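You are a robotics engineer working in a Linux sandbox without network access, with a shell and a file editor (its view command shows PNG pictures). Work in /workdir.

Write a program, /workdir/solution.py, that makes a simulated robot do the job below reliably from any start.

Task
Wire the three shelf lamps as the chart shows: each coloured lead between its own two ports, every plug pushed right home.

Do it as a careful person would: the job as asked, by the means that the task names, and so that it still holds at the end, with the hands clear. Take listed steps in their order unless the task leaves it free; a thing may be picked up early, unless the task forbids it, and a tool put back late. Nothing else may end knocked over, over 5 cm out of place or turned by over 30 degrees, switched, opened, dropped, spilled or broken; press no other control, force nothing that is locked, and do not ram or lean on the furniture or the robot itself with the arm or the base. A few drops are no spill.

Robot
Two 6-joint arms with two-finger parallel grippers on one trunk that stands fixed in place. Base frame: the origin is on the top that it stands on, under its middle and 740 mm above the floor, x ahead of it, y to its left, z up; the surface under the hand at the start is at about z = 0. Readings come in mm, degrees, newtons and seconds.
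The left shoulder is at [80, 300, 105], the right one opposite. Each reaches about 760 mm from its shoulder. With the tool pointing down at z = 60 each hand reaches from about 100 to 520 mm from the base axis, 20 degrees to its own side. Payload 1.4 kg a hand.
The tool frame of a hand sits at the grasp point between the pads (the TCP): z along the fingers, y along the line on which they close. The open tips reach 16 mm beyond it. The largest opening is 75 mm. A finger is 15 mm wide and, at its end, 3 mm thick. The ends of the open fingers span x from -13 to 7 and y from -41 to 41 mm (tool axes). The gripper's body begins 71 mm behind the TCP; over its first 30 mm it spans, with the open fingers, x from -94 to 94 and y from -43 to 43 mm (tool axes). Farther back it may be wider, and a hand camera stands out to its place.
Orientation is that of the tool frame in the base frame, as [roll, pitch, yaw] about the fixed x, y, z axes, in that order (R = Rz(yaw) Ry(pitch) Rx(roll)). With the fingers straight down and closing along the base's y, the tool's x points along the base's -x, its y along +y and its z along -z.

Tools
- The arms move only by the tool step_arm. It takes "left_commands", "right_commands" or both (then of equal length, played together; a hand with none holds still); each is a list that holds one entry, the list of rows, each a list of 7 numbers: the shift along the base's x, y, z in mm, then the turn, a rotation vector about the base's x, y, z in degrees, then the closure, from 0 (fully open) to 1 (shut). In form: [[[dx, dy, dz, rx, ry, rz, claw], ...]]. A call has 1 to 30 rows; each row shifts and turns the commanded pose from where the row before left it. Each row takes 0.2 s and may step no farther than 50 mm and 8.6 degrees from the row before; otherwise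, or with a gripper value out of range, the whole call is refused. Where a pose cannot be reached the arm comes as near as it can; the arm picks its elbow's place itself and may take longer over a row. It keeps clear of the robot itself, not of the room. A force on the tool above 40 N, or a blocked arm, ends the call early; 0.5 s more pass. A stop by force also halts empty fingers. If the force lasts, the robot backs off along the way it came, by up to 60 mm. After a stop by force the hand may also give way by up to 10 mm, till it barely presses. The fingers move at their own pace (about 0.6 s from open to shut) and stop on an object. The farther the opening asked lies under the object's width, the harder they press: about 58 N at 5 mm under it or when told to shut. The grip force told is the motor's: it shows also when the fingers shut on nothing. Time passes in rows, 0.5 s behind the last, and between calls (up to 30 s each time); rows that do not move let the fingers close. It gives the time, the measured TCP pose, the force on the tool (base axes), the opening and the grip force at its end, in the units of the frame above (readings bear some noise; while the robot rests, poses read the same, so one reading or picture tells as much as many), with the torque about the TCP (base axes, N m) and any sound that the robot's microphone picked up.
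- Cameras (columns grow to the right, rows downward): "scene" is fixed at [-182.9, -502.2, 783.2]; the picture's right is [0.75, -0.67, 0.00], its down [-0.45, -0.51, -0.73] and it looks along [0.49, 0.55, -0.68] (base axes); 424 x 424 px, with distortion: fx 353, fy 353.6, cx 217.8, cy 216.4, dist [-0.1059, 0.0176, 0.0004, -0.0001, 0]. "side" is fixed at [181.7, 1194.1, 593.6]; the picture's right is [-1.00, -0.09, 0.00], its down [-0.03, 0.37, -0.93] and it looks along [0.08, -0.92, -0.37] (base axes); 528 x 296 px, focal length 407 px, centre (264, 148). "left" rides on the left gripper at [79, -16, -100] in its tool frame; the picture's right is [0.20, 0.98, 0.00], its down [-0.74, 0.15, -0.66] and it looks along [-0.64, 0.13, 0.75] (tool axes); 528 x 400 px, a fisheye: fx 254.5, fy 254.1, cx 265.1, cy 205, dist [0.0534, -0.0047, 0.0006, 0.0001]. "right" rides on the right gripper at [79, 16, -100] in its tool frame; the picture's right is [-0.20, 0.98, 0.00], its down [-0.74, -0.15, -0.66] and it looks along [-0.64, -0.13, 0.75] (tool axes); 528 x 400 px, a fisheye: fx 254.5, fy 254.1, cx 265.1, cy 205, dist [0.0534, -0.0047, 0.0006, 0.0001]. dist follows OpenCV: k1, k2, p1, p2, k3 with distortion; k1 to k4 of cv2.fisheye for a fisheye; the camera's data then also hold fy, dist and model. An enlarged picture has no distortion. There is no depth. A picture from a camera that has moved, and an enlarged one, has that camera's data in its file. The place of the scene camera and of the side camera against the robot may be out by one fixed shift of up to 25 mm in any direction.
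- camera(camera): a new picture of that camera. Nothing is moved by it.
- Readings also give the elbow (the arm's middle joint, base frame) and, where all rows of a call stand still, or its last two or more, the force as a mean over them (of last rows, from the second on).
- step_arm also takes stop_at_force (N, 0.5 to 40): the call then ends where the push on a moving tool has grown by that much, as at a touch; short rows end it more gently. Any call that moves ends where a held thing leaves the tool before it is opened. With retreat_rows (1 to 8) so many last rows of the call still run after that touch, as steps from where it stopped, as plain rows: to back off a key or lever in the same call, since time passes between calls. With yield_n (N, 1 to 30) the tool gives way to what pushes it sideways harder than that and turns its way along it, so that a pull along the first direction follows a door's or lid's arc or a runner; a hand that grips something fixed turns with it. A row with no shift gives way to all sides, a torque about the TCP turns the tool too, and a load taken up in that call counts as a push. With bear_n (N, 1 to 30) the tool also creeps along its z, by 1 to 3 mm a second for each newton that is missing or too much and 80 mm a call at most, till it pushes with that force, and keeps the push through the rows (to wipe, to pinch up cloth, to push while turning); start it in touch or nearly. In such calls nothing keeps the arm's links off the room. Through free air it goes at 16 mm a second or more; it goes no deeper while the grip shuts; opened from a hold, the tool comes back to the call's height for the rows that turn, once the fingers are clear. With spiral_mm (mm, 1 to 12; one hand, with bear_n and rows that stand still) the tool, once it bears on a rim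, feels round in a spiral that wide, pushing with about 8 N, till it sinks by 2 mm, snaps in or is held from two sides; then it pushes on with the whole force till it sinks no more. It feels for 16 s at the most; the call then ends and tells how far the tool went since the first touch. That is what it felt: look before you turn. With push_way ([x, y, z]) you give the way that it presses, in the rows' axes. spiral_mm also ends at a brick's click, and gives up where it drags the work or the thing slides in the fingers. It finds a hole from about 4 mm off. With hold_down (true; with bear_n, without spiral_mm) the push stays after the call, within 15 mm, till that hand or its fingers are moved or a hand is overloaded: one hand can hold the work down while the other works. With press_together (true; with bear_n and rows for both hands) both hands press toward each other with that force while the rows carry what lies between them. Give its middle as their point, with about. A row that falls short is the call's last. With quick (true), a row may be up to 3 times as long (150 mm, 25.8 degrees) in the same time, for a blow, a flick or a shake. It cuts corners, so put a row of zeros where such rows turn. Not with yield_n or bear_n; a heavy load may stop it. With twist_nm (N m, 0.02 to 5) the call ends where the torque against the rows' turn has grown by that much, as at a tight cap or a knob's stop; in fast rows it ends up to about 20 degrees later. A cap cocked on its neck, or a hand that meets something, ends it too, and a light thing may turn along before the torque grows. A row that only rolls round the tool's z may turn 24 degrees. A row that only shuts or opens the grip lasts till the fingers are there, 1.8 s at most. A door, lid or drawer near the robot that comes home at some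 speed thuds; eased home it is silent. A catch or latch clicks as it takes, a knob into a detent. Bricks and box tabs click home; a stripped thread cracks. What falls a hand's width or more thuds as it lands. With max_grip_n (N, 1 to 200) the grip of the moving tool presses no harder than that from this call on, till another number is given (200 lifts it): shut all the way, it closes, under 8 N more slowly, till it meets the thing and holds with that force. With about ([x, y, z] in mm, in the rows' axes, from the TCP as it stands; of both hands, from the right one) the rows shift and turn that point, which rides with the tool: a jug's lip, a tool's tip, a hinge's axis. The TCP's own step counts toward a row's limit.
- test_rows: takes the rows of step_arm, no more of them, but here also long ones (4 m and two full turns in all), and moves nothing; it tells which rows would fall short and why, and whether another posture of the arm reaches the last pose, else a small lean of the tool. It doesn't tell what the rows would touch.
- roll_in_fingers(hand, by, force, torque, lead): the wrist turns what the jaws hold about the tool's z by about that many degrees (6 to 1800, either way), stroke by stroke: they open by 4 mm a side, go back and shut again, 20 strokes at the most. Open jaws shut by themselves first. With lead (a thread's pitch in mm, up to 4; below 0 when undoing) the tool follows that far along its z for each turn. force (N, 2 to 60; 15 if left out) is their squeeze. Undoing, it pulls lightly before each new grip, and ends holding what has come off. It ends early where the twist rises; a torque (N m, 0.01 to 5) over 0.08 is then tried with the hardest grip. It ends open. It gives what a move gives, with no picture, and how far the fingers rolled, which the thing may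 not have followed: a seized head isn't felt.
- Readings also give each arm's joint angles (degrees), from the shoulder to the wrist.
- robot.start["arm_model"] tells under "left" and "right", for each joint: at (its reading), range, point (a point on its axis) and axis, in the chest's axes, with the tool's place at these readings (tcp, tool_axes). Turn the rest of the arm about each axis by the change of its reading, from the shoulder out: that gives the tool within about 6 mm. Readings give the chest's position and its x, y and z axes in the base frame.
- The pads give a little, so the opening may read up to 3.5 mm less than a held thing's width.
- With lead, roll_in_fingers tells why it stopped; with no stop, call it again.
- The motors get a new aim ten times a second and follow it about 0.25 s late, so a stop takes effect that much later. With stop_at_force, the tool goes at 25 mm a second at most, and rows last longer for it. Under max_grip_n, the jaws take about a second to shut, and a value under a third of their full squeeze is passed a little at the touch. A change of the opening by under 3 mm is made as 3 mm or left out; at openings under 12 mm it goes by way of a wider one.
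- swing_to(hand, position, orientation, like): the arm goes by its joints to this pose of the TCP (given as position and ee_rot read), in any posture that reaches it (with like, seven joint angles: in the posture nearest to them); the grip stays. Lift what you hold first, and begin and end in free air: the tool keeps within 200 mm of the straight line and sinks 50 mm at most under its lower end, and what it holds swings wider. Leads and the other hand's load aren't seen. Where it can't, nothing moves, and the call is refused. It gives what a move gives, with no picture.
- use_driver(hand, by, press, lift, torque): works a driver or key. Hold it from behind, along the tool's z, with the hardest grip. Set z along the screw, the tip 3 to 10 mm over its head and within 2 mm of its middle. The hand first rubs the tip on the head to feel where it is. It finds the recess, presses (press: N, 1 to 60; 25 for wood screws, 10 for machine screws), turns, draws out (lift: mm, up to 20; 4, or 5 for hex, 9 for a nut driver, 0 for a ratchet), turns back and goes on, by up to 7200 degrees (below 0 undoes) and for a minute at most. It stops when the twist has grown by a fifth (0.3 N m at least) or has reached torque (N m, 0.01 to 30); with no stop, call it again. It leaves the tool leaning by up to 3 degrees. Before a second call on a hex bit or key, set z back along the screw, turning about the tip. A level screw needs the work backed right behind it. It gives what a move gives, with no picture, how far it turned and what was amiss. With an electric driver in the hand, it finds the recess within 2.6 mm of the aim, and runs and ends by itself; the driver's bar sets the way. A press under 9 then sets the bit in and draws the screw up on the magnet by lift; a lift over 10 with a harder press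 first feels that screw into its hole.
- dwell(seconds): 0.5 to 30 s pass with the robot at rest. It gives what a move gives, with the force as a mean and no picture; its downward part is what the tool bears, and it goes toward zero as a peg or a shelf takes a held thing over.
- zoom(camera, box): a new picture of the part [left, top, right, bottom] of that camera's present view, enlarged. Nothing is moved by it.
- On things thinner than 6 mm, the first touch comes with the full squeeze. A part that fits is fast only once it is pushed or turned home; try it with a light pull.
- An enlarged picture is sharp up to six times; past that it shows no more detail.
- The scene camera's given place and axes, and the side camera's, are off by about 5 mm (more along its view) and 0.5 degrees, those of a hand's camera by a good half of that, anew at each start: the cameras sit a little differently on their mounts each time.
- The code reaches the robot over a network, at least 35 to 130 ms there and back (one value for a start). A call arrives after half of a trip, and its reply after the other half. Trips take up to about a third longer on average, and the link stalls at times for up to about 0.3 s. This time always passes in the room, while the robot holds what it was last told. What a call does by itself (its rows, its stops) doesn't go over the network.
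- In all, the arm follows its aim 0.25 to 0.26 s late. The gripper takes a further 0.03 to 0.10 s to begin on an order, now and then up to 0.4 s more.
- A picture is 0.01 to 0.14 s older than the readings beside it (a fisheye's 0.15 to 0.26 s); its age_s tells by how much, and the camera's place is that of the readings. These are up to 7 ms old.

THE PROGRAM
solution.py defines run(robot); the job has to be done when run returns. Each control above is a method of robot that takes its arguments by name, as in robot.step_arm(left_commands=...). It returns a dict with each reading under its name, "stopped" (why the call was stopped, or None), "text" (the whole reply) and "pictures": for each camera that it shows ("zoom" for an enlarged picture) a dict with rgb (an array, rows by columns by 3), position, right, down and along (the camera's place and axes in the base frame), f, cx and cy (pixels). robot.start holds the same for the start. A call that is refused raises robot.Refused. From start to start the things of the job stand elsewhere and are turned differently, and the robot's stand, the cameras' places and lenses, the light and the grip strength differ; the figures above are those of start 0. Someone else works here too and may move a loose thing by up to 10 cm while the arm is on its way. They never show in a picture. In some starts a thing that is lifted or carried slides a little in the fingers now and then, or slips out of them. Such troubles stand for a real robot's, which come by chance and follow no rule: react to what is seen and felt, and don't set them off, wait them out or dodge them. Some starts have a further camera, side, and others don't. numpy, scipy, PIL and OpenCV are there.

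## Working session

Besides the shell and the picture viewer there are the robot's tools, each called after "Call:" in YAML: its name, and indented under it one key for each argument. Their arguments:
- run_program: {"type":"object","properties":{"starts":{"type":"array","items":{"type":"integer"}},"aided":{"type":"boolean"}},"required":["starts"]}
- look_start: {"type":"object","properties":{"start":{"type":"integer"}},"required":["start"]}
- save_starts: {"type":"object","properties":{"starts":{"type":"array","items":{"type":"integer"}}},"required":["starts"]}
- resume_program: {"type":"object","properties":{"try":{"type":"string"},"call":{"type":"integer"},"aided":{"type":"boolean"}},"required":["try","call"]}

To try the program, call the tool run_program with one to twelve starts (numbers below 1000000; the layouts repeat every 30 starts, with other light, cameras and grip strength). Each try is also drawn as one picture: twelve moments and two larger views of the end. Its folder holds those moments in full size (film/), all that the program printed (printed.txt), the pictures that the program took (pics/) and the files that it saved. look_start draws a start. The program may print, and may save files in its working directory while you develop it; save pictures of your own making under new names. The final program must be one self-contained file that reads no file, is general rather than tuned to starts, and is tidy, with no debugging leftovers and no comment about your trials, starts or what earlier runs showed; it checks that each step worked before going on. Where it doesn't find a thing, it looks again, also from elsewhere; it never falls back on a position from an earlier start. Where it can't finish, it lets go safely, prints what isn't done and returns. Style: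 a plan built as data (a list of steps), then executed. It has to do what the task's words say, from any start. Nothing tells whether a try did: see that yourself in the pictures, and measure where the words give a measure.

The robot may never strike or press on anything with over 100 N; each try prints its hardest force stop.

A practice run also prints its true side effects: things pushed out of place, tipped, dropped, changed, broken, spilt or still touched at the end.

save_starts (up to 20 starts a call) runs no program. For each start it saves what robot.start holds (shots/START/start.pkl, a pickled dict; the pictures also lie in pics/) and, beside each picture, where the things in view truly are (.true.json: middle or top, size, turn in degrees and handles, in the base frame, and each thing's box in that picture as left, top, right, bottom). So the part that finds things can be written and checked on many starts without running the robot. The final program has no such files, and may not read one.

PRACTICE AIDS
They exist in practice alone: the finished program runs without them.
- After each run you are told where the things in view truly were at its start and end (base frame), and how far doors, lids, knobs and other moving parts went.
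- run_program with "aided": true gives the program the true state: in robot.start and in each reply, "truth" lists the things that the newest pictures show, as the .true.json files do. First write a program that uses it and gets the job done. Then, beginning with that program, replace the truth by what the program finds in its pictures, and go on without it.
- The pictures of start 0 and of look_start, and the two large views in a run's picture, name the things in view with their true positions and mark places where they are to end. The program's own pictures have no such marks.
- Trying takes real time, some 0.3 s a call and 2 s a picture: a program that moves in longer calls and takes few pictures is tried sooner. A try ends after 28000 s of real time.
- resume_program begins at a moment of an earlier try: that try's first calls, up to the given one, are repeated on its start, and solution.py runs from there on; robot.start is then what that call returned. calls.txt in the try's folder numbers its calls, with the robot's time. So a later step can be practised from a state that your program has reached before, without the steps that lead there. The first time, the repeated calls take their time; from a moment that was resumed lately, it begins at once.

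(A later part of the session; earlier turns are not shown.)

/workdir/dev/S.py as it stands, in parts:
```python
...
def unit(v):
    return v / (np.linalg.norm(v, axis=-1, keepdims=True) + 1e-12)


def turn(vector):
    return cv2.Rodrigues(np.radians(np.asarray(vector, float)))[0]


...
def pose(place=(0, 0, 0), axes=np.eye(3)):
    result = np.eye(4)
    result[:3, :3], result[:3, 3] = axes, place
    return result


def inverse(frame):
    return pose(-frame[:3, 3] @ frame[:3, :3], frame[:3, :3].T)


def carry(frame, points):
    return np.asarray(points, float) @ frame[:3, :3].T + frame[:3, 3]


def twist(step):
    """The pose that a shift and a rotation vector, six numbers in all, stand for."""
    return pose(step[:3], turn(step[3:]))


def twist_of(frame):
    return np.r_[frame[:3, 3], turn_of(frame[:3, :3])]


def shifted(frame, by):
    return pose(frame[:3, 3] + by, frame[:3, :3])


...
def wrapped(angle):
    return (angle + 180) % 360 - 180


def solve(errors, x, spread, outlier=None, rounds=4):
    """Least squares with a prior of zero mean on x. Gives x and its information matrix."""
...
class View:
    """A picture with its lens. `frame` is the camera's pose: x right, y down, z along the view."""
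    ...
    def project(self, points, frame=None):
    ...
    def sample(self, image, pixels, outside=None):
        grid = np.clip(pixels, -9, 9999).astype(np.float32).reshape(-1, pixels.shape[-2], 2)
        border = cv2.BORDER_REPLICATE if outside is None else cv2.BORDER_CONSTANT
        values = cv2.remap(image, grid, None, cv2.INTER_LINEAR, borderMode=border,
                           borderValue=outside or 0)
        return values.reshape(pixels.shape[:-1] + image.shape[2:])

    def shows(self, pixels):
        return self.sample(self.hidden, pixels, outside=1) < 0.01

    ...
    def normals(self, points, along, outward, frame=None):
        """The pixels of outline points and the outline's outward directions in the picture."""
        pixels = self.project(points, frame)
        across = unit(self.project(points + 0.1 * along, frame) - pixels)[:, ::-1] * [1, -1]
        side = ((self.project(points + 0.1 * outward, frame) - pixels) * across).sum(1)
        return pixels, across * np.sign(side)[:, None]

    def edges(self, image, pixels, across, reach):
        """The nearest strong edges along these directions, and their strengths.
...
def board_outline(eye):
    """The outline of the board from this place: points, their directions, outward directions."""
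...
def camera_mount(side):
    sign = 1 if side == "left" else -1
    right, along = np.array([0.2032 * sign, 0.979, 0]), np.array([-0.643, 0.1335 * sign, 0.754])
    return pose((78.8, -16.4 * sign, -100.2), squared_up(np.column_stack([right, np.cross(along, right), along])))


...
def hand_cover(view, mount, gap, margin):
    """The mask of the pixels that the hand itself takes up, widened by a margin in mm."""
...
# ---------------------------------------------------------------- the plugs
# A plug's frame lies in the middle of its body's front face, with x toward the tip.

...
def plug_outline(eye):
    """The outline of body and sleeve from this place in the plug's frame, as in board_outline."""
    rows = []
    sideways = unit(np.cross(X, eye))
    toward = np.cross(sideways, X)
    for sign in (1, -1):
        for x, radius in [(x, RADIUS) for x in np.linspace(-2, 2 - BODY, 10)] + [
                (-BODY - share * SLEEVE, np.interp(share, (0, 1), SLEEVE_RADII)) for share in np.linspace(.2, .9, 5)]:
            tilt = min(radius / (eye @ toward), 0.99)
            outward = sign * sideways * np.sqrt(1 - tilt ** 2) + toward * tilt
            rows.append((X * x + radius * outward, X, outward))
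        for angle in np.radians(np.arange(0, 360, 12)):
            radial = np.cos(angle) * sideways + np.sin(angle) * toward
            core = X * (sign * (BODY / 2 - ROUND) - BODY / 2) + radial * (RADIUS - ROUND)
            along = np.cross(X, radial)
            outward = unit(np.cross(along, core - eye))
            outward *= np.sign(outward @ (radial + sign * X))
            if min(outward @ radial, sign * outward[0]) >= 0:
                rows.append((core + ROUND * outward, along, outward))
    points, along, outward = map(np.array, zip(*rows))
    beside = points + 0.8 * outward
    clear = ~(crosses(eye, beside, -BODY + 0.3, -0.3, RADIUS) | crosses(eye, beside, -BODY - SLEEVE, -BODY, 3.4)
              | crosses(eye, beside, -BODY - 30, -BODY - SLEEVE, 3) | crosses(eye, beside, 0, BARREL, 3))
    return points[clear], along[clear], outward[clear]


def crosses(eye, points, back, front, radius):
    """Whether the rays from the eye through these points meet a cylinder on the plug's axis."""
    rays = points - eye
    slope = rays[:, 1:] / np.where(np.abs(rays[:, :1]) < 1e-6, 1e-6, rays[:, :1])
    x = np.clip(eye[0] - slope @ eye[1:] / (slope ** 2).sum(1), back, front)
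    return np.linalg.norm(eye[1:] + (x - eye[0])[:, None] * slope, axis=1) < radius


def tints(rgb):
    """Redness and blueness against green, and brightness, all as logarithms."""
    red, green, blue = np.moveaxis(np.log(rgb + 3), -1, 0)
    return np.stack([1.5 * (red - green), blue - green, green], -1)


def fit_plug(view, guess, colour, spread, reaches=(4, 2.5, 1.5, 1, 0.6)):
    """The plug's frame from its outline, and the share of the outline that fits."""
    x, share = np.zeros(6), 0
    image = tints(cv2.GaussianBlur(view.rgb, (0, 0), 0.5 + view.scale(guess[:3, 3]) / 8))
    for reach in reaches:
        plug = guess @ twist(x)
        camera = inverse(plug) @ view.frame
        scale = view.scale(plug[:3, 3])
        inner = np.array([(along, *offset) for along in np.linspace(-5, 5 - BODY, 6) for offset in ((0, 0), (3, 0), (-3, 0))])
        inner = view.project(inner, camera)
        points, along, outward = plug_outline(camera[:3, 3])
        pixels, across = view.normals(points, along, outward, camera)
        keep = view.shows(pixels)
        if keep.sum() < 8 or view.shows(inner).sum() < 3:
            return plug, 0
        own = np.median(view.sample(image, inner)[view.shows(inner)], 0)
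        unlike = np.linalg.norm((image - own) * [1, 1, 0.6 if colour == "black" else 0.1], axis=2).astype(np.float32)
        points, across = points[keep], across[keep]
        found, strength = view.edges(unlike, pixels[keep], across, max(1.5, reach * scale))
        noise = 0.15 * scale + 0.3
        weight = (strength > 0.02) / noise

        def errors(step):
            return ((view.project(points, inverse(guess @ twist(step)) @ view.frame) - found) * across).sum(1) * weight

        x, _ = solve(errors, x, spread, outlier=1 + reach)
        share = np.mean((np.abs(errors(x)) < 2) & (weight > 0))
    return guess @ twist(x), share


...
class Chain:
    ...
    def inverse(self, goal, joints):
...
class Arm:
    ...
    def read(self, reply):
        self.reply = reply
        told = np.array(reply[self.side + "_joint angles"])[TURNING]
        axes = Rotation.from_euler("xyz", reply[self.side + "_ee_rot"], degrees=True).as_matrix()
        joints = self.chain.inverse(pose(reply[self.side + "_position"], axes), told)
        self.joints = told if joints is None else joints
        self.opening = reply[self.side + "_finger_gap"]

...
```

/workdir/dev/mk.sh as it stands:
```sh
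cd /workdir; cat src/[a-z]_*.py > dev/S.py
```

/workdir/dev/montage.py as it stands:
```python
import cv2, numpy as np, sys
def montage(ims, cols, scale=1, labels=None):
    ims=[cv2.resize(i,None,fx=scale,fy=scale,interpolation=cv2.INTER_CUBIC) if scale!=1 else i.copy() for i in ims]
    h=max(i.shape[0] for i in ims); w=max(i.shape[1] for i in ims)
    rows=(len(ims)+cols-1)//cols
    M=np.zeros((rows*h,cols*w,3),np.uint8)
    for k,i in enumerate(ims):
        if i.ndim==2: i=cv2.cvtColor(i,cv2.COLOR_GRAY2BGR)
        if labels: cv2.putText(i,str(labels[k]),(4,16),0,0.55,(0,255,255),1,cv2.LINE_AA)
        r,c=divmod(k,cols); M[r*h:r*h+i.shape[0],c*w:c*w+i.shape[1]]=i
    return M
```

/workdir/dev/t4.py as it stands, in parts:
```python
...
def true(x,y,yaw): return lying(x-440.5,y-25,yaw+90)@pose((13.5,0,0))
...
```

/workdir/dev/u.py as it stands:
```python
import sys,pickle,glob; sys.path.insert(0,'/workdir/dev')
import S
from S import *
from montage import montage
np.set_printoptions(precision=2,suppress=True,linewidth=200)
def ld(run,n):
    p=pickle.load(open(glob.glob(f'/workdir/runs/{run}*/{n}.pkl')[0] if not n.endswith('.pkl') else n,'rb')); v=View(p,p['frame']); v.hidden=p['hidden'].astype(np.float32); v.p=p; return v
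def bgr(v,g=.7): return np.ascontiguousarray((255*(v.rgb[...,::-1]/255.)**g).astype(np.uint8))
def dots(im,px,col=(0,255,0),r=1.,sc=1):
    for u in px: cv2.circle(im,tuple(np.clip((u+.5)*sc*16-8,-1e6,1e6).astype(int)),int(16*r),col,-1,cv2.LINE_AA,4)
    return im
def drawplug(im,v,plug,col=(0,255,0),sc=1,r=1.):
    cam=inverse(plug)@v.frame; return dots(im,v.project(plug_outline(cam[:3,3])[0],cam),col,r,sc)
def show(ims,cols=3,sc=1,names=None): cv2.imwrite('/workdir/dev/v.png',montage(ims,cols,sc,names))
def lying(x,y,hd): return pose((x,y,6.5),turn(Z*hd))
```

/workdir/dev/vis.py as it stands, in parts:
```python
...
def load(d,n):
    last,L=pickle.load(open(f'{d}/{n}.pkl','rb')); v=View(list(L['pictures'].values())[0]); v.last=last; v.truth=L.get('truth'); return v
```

View /workdir/dev/v.png

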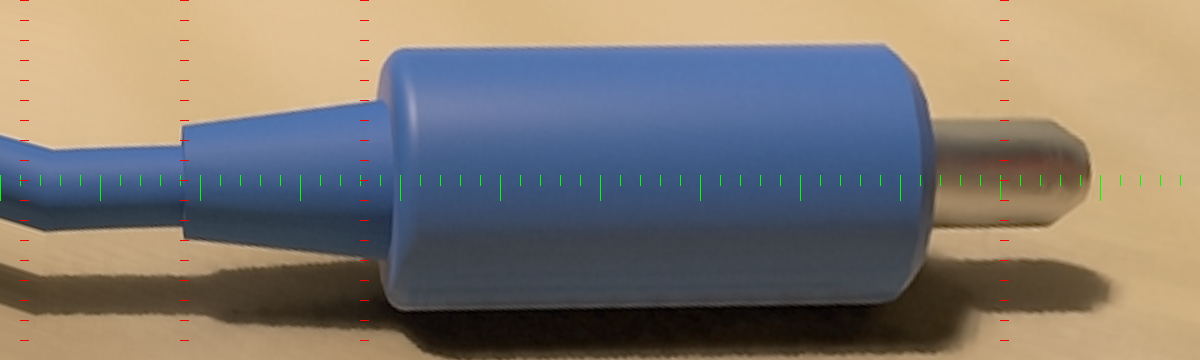

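```bash
cd /workdir; cat > src/d_plug.py <<'E'


# ---------------------------------------------------------------- the plugs
# A plug's frame lies in the middle of its body's front face, with x toward the tip.

BODY, RADIUS, BARREL, SLEEVE = 26.0, 6.4, 10.0, 10.0
AXIS_Z = 6.5
HUES = {"red": (8, 22), "orange": (-49, 17), "yellow": (-88, 19), "blue": (135, 30)}     # against the table
COLOURS = [*HUES, "black"]
Plug = namedtuple("Plug", "colour frame score")


def lying(place, heading):
    return pose((place[0], place[1], AXIS_Z), turn(Z * heading))


def heading_of(frame):
    return np.degrees(np.arctan2(frame[1, 0], frame[0, 0]))


def middle_of(frame):
    return carry(frame, -X * BODY / 2)


def crosses(eye, points, back, front, radius):
    """Whether the rays from the eye through these points meet a cylinder on the plug's axis."""
    rays = points - eye
    slope = rays[:, 1:] / np.where(np.abs(rays[:, :1]) < 1e-6, 1e-6, rays[:, :1])
    x = np.clip(eye[0] - slope @ eye[1:] / (slope ** 2).sum(1), back, front)
    return np.linalg.norm(eye[1:] + (x - eye[0])[:, None] * slope, axis=1) < radius


def plug_outline(eye):
    """The outline of body and sleeve from this place in the plug's frame, as in board_outline."""
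    sideways = unit(np.cross(X, eye))
    toward = np.cross(sideways, X)
    x = np.r_[np.linspace(-1.5, 2 - BODY, 10), -BODY - np.linspace(2, 9, 5)][:, None]
    radius = np.interp(-x, (BODY - 1, BODY, BODY + SLEEVE), (RADIUS, 4.0, 2.8))
    tilt = np.minimum(radius / (eye @ toward), 0.99)
    angles = np.radians(np.arange(0, 360, 12))[:, None]
    radial = np.cos(angles) * sideways + np.sin(angles) * toward
    parts = []
    for sign, end, rounding in ((1, 0, 0.4), (-1, -BODY, 1.0)):
        outward = sign * sideways * np.sqrt(1 - tilt ** 2) + toward * tilt
        parts.append(np.hstack([X * x + radius * outward, X + 0 * x, outward]))
        core, along = X * (end - sign * rounding) + radial * (RADIUS - rounding), np.cross(X, radial)
        outward = unit(np.cross(along, core - eye))
        outward *= np.sign((outward * (radial + sign * X)).sum(1, keepdims=True))
        on_rim = np.minimum((outward * radial).sum(1), sign * outward[:, 0]) >= 0
        parts.append(np.hstack([core + rounding * outward, along, outward])[on_rim])
    points, along, outward = np.split(np.vstack(parts), 3, axis=1)
    clear = ~np.any([crosses(eye, points + 0.8 * outward, *part) for part in (
        (0.3 - BODY, -0.3, RADIUS), (-BODY - SLEEVE, -BODY, 3.4), (-BODY - 30, -BODY - SLEEVE, 3), (0, BARREL, 3))], 0)
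    return points[clear], along[clear], outward[clear]


def tints(rgb):
    """Redness and blueness against green, and brightness, all as logarithms."""
    red, green, blue = np.moveaxis(np.log(rgb + 3), -1, 0)
    return np.stack([1.5 * (red - green), blue - green, green], -1)


def ramp(values, none, full):
    return np.clip((values - none) / (full - none), 0, 1).astype(np.float32)


def table_grid(view, z, pitch):
    """The places in front of the board that the picture shows well enough, and their pixels."""
    eye = view.frame[:3, 3]
    x, y = np.meshgrid(np.arange(-420, -5, pitch), eye[1] + np.arange(-400, 400, pitch))
    places = np.stack([x, y, 0 * x + z], -1)
    pixels = view.project(places)
    good = view.shows(pixels) & (view.scale(places) > 0.6) & (unit(eye - places)[..., 2] > 0.2)
    return places[good], pixels[good]


def colour_maps(view, table):
    """For each colour of lead, how much every pixel looks like it."""
    tint = tints(cv2.GaussianBlur(view.rgb, (0, 0), 0.8)) - table
    strength, hue = np.hypot(tint[..., 0], tint[..., 1]), np.degrees(np.arctan2(tint[..., 1], tint[..., 0]))
    maps = {colour: ramp(strength, 0.3, 0.6) * ramp(np.abs(wrapped(hue - middle)), width + 5, width - 5)
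            for colour, (middle, width) in HUES.items()}
    coolness = cv2.GaussianBlur(tint @ np.array([-0.56, 0.83, 0]), (0, 0), 1.0)
    maps["black"] = ramp(coolness, 0, 0.12) * ramp(tint[..., 2], -0.55, -0.9) * ramp(strength, 0.75, 0.55)
    return maps


def table_tint(view):
    _, pixels = table_grid(view, 0, 6)
    tint = tints(view.rgb[tuple(pixels.round().astype(int).T[::-1])])
    return np.median(tint[tint[:, 2] >= np.median(tint[:, 2])], 0)


def likeness(view, image, frame, shifts):
    """How well a plug in this frame, moved by each of these shifts, fills its outline in a colour map."""
    eye = carry(inverse(frame), view.frame[:3, 3])
    points, _, outward = plug_outline(eye)
    tail, nose = X * np.linspace(-BODY - 3, -BODY - 16, 8)[:, None], X * np.linspace(3, 16, 8)[:, None]
    tail, nose = (line[~crosses(eye, line, -BODY, 0, RADIUS + 1)] for line in (tail, nose))
    probes = np.vstack([points - 1.8 * outward, tail, points + 2.2 * outward, nose])
    inside = np.arange(len(probes)) < len(points) + len(tail)
    pixels = view.project(carry(frame, probes) + shifts[:, None])
    values, seen = view.sample(image, pixels), view.shows(pixels)
    means = [(values * seen)[:, part].sum(1) / np.maximum(seen[:, part].sum(1), 0.7 * part.sum())
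             for part in (inside, ~inside)]
    return means[0] - means[1]


def find_plugs(view, maps, colours):
    """The plugs of these colours that lie on the table in this picture."""
    places, pixels = table_grid(view, AXIS_Z, 2)
    rows, columns = pixels.round().astype(int).T[::-1]
    found = []
    for colour in colours:
        mask = (cv2.GaussianBlur(maps[colour], (0, 0), 1.0) > 0.45).astype(np.uint8)
        depth = cv2.distanceTransform(mask, cv2.DIST_L2, 5)[rows, columns] / view.scale(places)
        left = np.flatnonzero((depth > 3.6) & (depth < 12))
        for _ in range(12):
            if not len(left):
                break
            seed = places[left[np.abs(depth[left] - 6.5).argmin()]]
            near = np.linalg.norm(places[left] - seed, axis=1) < 24
            shifts, left = places[left[near]] - seed, left[~near]
            trials = []
            for heading in range(0, 360, 10):
                frame = lying(seed, heading) @ pose(X * BODY / 2)
                scores = likeness(view, maps[colour], frame, shifts)
                trials.append((scores.max(), shifted(frame, shifts[scores.argmax()])))
            score, frame = max(trials, key=lambda trial: trial[0])
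            if score > 0.4:
                better, _ = fit_plug(view, frame, colour, (3, 3, 0.01, 0.01, 0.01, 6), (2.5, 1.5, 1))
                refit = likeness(view, maps[colour], better, np.zeros((1, 3)))[0]
                found.append(Plug(colour, better if refit > score - 0.08 else frame, max(score, refit)))
    plugs = []
    for plug in sorted(found, key=lambda plug: -plug.score):
        if all(np.linalg.norm(middle_of(plug.frame) - middle_of(other.frame)) > (20 if other.colour == plug.colour else 9)
               for other in plugs):
            plugs.append(plug)
    return plugs


def fit_plug(view, guess, colour, spread, reaches=(4, 2.5, 1.5, 1, 0.6)):
    """The plug's frame from its outline, and the share of the outline that fits."""
    x, share = np.zeros(6), 0
    image = tints(cv2.GaussianBlur(view.rgb, (0, 0), 0.5 + view.scale(guess[:3, 3]) / 8))
    for reach in reaches:
        plug = guess @ twist(x)
        camera = inverse(plug) @ view.frame
        scale = view.scale(plug[:3, 3])
        inner = view.project(np.array([(along, side, 0) for along in np.linspace(-5, 5 - BODY, 6)
                                       for side in (-3, 0, 3)]), camera)
        points, along, outward = plug_outline(camera[:3, 3])
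        pixels, across = view.normals(points, along, outward, camera)
        keep = view.shows(pixels)
        if keep.sum() < 8 or view.shows(inner).sum() < 3:
            return plug, 0
        own = np.median(view.sample(image, inner)[view.shows(inner)], 0)
        unlike = np.linalg.norm((image - own) * [1, 1, 0.6 if colour == "black" else 0.1], axis=2).astype(np.float32)
        points, across = points[keep], across[keep]
        found, strength = view.edges(unlike, pixels[keep], across, max(1.5, reach * scale))
        weight = (strength > 0.02) / (0.15 * scale + 0.3)

        def errors(step):
            return ((view.project(points, inverse(guess @ twist(step)) @ view.frame) - found) * across).sum(1) * weight

        x, _ = solve(errors, x, spread, outlier=1 + reach)
        share = np.mean((np.abs(errors(x)) < 2) & (weight > 0))
    return guess @ twist(x), share
E
sh dev/mk.sh; cat > dev/t5.py <<'E'
from u import *
import json,time
FR=pickle.load(open('frames.pkl','rb'))
BY=[25,-75,125,25,25,25,125,25,-75,-75,-25,-75,-25,-25,-75,-25,25,75,25,25,75,75,75,25,-75,25,25,25,75,25]
E={};t0=time.time()
for s in range(30):
    st=pickle.load(open(f'../shots/{s}/start.pkl','rb'))
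    for h in('left','right'):
        v=View(st['pictures'][h],FR[s,h][0]); v.hidden=np.maximum(v.hidden,hand_cover(v,camera_mount(h),75,4)); T=json.load(open(f'../shots/{s}/pics/000_{h}.true.json'))['things']
        F=find_plugs(v,colour_maps(v,table_tint(v)),COLOURS); used=set()
        for t in T:
            if 'plug' not in t['name']: continue
            g=lying(t['centre'][0]-440.5,t['centre'][1]-BY[s],t['yaw']+90)@pose((13,0,0)); c=t['name'].split()[0]
            vis=v.shows(v.project(carry(g,[[3,0,0],[-36,0,0],[-13,8,0],[-13,-8,0]]))).all()
            m=[k for k,p in enumerate(F) if p.colour==c and np.linalg.norm(middle_of(p.frame)-middle_of(g))<25]
            if m:
                used.add(m[0]); e=twist_of(inverse(g)@F[m[0]].frame)[[0,1,5]]
                if vis: E.setdefault(c,[]).append([*e,F[m[0]].score])
                if abs(e[2])>20: print('turned',s,h,c,e,F[m[0]].score,vis)
            elif vis: print('miss',s,h,c,g[:3,3],v.scale(g[:3,3]))
        for k,p in enumerate(F):
            if k not in used: print('false',s,h,p.colour,p.frame[:3,3],p.score)
for c,e in E.items(): e=np.array(e); print(c,len(e),np.median(e,0),e.std(0),e[:,3].min())
print((time.time()-t0)/60)
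E
cd dev; python3 t5.py
```

```text
turned 0 right orange [-22.75   9.18 147.49] 0.5279406068360277 False
false 1 left orange [-111.96  682.55    6.5 ] 0.5200708719124472
false 1 left orange [-63.85 652.37   6.5 ] 0.4245033921866581
false 1 left orange [  5.31 650.96   6.5 ] 0.414298685838869
false 1 right yellow [-170.9  -382.45    6.5 ] 0.5161113071829022
false 1 right yellow [-143.12 -377.81    6.5 ] 0.4635192117616038
turned 5 right black [ -38.44   -3.83 -166.67] 0.5270530140067164 False
turned 6 right black [-34.18   5.58 173.99] 0.5624644140859713 False
false 8 left orange [-106.67  652.98    6.5 ] 0.5672859511351938
false 8 left orange [  7.23 650.26   6.5 ] 0.4518661170170225
false 8 left orange [-55.52 651.22   6.5 ] 0.404411724635533
false 9 left orange [-92.22 658.97   6.5 ] 0.5346141777602325
false 9 left orange [-57.77 652.15   6.5 ] 0.44249192599592535
false 9 left orange [  4.18 650.83   6.5 ] 0.4222860053605335
turned 9 right black [ -38.84   -3.22 -166.81] 0.4251800499526151 False
false 10 left orange [-65.78 648.8    6.5 ] 0.5354143300450834
false 10 right yellow [-170.43 -398.67    6.5 ] 0.6594005649633274
false 10 right yellow [-147.99 -402.77    6.5 ] 0.49924162455967497
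false 11 left orange [-88.22 674.07   6.5 ] 0.4928748126100438
false 11 left orange [-12.81 684.76   6.5 ] 0.4021608513212364
false 11 right yellow [-177.48 -348.75    6.5 ] 0.6784364824392358
false 12 left orange [-71.26 661.88   6.5 ] 0.44919836451747835
false 13 left orange [-83.92 654.1    6.5 ] 0.616697060818575
false 13 left orange [ -0.41 652.39   6.5 ] 0.4170192261572975
false 14 left orange [-89.58 651.96   6.5 ] 0.6225726312520552
false 14 left orange [  0.26 649.72   6.5 ] 0.4475980390582168
false 14 right yellow [-191.84 -358.11    6.5 ] 0.6076478547063369
false 15 left orange [-80.93 650.5    6.5 ] 0.6028732750691523
miss 22 right black [ -45.21 -170.23    6.5 ] 0.868228755730537
turned 24 left red [-5.11  4.94 80.43] 0.5148460536754881 False
false 24 left orange [-104.79  653.1     6.5 ] 0.6608275448231833
false 24 left orange [-38.13 649.84   6.5 ] 0.4728144457033022
false 24 left orange [  5.66 650.99   6.5 ] 0.4545571961261544
turned 26 left blue [-25.46   7.18 159.82] 0.44468936221352945 False
false 29 left blue [-143.06  389.49    6.5 ] 0.4389830437560408
false 29 right yellow [-166.52 -460.22    6.5 ] 0.5688221916033511
red 19 [0.57 0.02 0.2  0.98] [0.35 0.4  0.38 0.02] 0.9405968476986063
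blue 34 [0.31 0.57 0.29 0.98] [0.45 0.72 0.71 0.01] 0.946424463699604
yellow 40 [ 1.04 -0.41  0.04  0.97] [0.65 0.87 1.97 0.05] 0.7552676694146518
black 12 [2.11 4.64 5.56 0.53] [1.84 2.03 2.8  0.06] 0.4511988708739272
orange 13 [ 0.58  0.29 -0.14  0.98] [0.5  0.99 1.04 0.06] 0.7696277601965543
0.3392391363779704
```

```bash
cd /workdir/dev; cat > t6.py <<'E'
from u import *
import json,time
FR=pickle.load(open('frames.pkl','rb'))
BY=[25,-75,125,25,25,25,125,25,-75,-75,-25,-75,-25,-25,-75,-25,25,75,25,25,75,75,75,25,-75,25,25,25,75,25]
ims=[];nm=[]
for s in range(30):
    st=pickle.load(open(f'../shots/{s}/start.pkl','rb'))
    for h in('right',):
        v=View(st['pictures'][h],FR[s,h][0]); T=json.load(open(f'../shots/{s}/pics/000_{h}.true.json'))['things']
        tb=table_tint(v); M=colour_maps(v,tb)['black']; ti=tints(cv2.GaussianBlur(v.rgb,(0,0),.8))-tb
        for t in T:
            if 'black barrel' not in t['name']: continue
            g=lying(t['centre'][0]-440.5,t['centre'][1]-BY[s],t['yaw']+90)@pose((13,0,0))
            if v.shows(v.project(carry(g,[[3,0,0],[-36,0,0],[-13,8,0],[-13,-8,0]]))).all() and len(ims)<24:
                c=v.project(middle_of(g)); cr=lambda I:cv2.resize(cv2.getRectSubPix(I,(56,56),tuple(c)),None,fx=3,fy=3,interpolation=cv2.INTER_CUBIC)
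                ims+=[cr(bgr(v)),cr((M*255).astype(np.uint8)),cr(np.clip(128+400*(ti@[-.56,.83,0]),0,255).astype(np.uint8)),cr(np.clip(255+120*ti[...,2],0,255).astype(np.uint8))]; nm+=[s,'','','']
show(ims,8,1,nm)
E
python3 t6.py
```

```text
(no output)
```

View /workdir/dev/v.png

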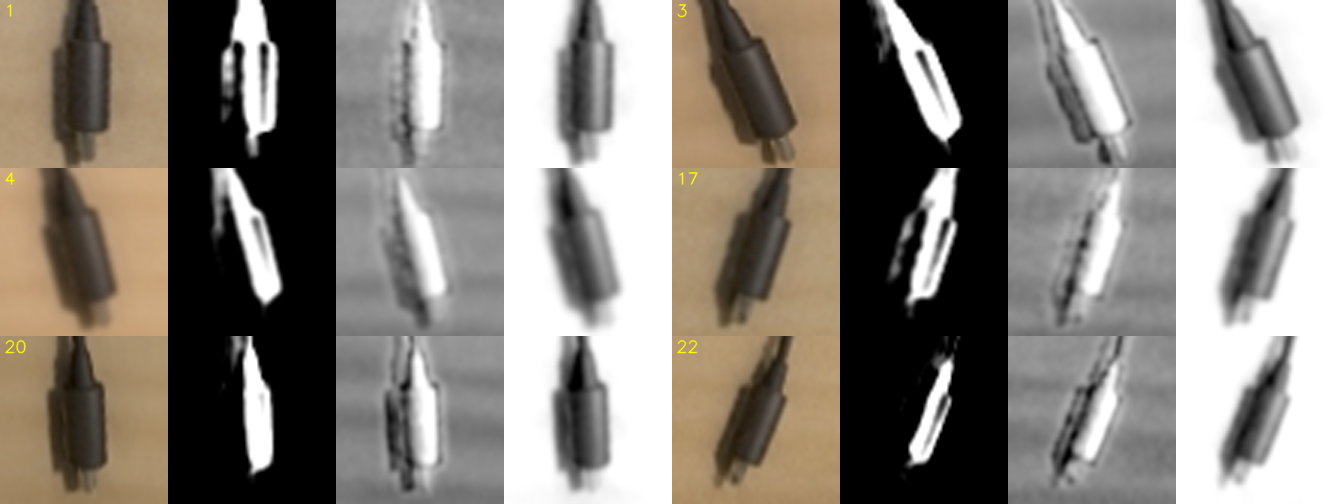

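```bash
cd /workdir; python3 - <<'E'
s=open('src/d_plug.py').read()
s=s.replace('''    maps["black"] = ramp(coolness, 0, 0.12) * ramp(tint[..., 2], -0.55, -0.9) * ramp(strength, 0.75, 0.55)
''','''    size = 2 * int(12 * view.focal[0] / max(100, 1.2 * view.frame[2, 3])) + 1
    darkness = cv2.morphologyEx(tint[..., 2], cv2.MORPH_BLACKHAT, np.ones((size, size), np.uint8))
    maps["black"] = ramp(strength, 0.75, 0.55) * ramp(darkness, 0.25, 0.55) * (0.5 + ramp(coolness, 0, 0.1) / 2)
''')
s=s.replace("> 0.45).astype","> 0.4).astype")
s=s.replace("(3, 3, 0.01, 0.01, 0.01, 6), (2.5, 1.5, 1))","(2, 2, 0.01, 0.01, 0.01, 5), (1.5, 1.5, 1))")
s=s.replace("good = view.shows(pixels) &","good = view.shows(pixels) & (np.abs(y) < 630) &")
open('src/d_plug.py','w').write(s)
E
sh dev/mk.sh; cd dev; python3 t5.py
```

```text
turned 0 right orange [-14.82  18.19 116.56] 0.5643082451740098 False
false 1 right yellow [ -92.17 -365.65    6.5 ] 0.5229750616209847
false 1 right yellow [-141.91 -378.08    6.5 ] 0.46387563787369174
false 1 right yellow [-170.65 -376.92    6.5 ] 0.45400179665664153
false 1 right yellow [ -88.8  -376.16    6.5 ] 0.41541977586417367
turned 3 right black [ -31.54   -1.68 -173.49] 0.5436313109977478 False
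false 3 right black [-138.89 -272.32    6.5 ] 0.4529545950342198
false 4 right black [-135.7  -209.12    6.5 ] 0.543022167925932
turned 5 right black [ -42.99   -3.06 -169.09] 0.5987154337824607 False
turned 6 right black [ -39.91   -4.09 -171.73] 0.5661172877746645 False
false 6 right black [ -56.89 -247.58    6.5 ] 0.4289337566920689
turned 8 right black [ -23.74   -4.52 -176.95] 0.48886495585344275 False
turned 10 right black [-25.58   3.78 172.76] 0.5068343512865962 False
false 10 right yellow [-170.77 -399.18    6.5 ] 0.6667092606324567
false 10 right yellow [ -94.32 -421.87    6.5 ] 0.4123484841708479
false 11 right yellow [-180.56 -347.64    6.5 ] 0.6703098243093257
turned 14 right black [-21.95   1.   172.79] 0.5188163513033262 False
false 14 right yellow [-192.63 -351.64    6.5 ] 0.48756336343699497
turned 17 right black [ -24.76   -4.11 -174.4 ] 0.4913941490406893 False
false 20 right black [ -75.1  -240.69    6.5 ] 0.4819915048007307
false 20 right black [-141.76 -255.15    6.5 ] 0.46678052873027576
false 22 right black [ -86.42 -164.13    6.5 ] 0.5056167339833942
false 22 right black [-136.17 -233.4     6.5 ] 0.4531158954639154
false 23 right black [ -98.8  -114.59    6.5 ] 0.49959148847243046
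false 23 right black [-145.53 -210.64    6.5 ] 0.46454141942822214
turned 24 left red [-5.19  5.05 81.19] 0.5168968388821725 False
false 25 right black [ -88.18 -151.59    6.5 ] 0.4982783775652673
false 25 right black [-112.86 -142.24    6.5 ] 0.4343664159580153
turned 26 left blue [-25.42   7.65 159.09] 0.45710820062407137 False
false 29 left blue [-142.88  389.19    6.5 ] 0.44432467225819594
false 29 right yellow [-167.6  -456.13    6.5 ] 0.4466135926664916
false 29 right black [-118.73 -236.29    6.5 ] 0.4084770536820831
red 19 [0.59 0.01 0.19 0.98] [0.35 0.4  0.38 0.02] 0.9405924410655581
blue 34 [0.35 0.64 0.33 0.98] [0.49 0.71 0.78 0.01] 0.9449051639129376
yellow 40 [ 1.08 -0.41  0.03  0.97] [0.62 0.93 2.05 0.06] 0.7545411011268353
black 13 [ 0.86 -1.82 -3.36  0.55] [4.46 1.82 5.32 0.03] 0.5026620667556236
orange 13 [ 0.66  0.26 -0.15  0.98] [0.49 0.99 1.03 0.06] 0.7690061865181759
0.32168444792429607
```

```bash
cd /workdir; python3 - <<'E'
s=open('src/d_plug.py').read()
s=s.replace('''    maps["black"] = ramp(strength, 0.75, 0.55) * ramp(darkness, 0.25, 0.55) * (0.5 + ramp(coolness, 0, 0.1) / 2)
''','''    cool = ramp(coolness, 0, 0.1)
    dark = ramp(strength, 0.75, 0.55) * ramp(darkness + 0.25 * cool * ramp(darkness, 0.2, 0.5), 0.55, 0.9)
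    maps["black"] = np.dstack([dark * (0.85 + 0.15 * cool), dark * (0.3 + 0.7 * cool)])
''')
s=s.replace('''    maps = {colour: ramp(strength, 0.3, 0.6) * ramp(np.abs(wrapped(hue - middle)), width + 5, width - 5)
''','''    maps = {colour: np.dstack([ramp(strength, 0.3, 0.6) * ramp(np.abs(wrapped(hue - middle)), width + 5, width - 5)] * 2)
''')
s=s.replace('''"""For each colour of lead, how much every pixel looks like it."""''','''"""For each colour of lead, how far every pixel may be of it, and how far it surely is.

    The two differ for black, which is hard to tell from its shadow.
    """''')
s=s.replace('''    means = [(values * seen)[:, part].sum(1) / np.maximum(seen[:, part].sum(1), 0.7 * part.sum())
             for part in (inside, ~inside)]''','''    means = [(values[..., k] * seen)[:, part].sum(1) / np.maximum(seen[:, part].sum(1), 0.8 * part.sum())
             for k, part in enumerate((inside, ~inside))]''')
s=s.replace("cv2.GaussianBlur(maps[colour], (0, 0), 1.0) > 0.4","cv2.GaussianBlur(maps[colour][..., 0], (0, 0), 1.0) > 0.4")
s=s.replace("if score > 0.4:","if score > 0.5:")
open('src/d_plug.py','w').write(s)
E
sh dev/mk.sh; cd dev; python3 t5.py
```

```text
turned 1 right black [ -25.15   -2.86 -175.12] 0.6494081446102686 False
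turned 2 right black [-23.78   0.81 176.38] 0.695460433590001 False
turned 6 right black [ -39.78   -3.52 -172.03] 0.7255262612246978 False
false 6 right black [ -63.45 -241.42    6.5 ] 0.6654484072342295
turned 10 right black [-25.45   0.59 178.71] 0.5942084640264511 False
false 10 right yellow [-170.77 -399.18    6.5 ] 0.6216948864788844
false 11 right yellow [-173.54 -350.62    6.5 ] 0.6408317666760457
turned 17 right black [ 6.64  8.31 31.8 ] 0.6129900901986842 False
turned 26 right black [-25.8    0.67 177.54] 0.5566498431666144 False
red 19 [0.59 0.01 0.19 0.98] [0.35 0.4  0.38 0.02] 0.9405924410655581
blue 34 [0.35 0.64 0.33 0.98] [0.49 0.71 0.78 0.01] 0.9449051639129376
yellow 40 [ 1.08 -0.41  0.03  0.97] [0.62 0.93 2.05 0.06] 0.7545411011268353
black 13 [ 0.43 -1.05 -1.81  0.79] [0.69 1.12 2.92 0.04] 0.6740624904632568
orange 13 [ 0.66  0.26 -0.15  0.98] [0.49 0.99 1.03 0.06] 0.7690061865181759
0.3097175161043803
```

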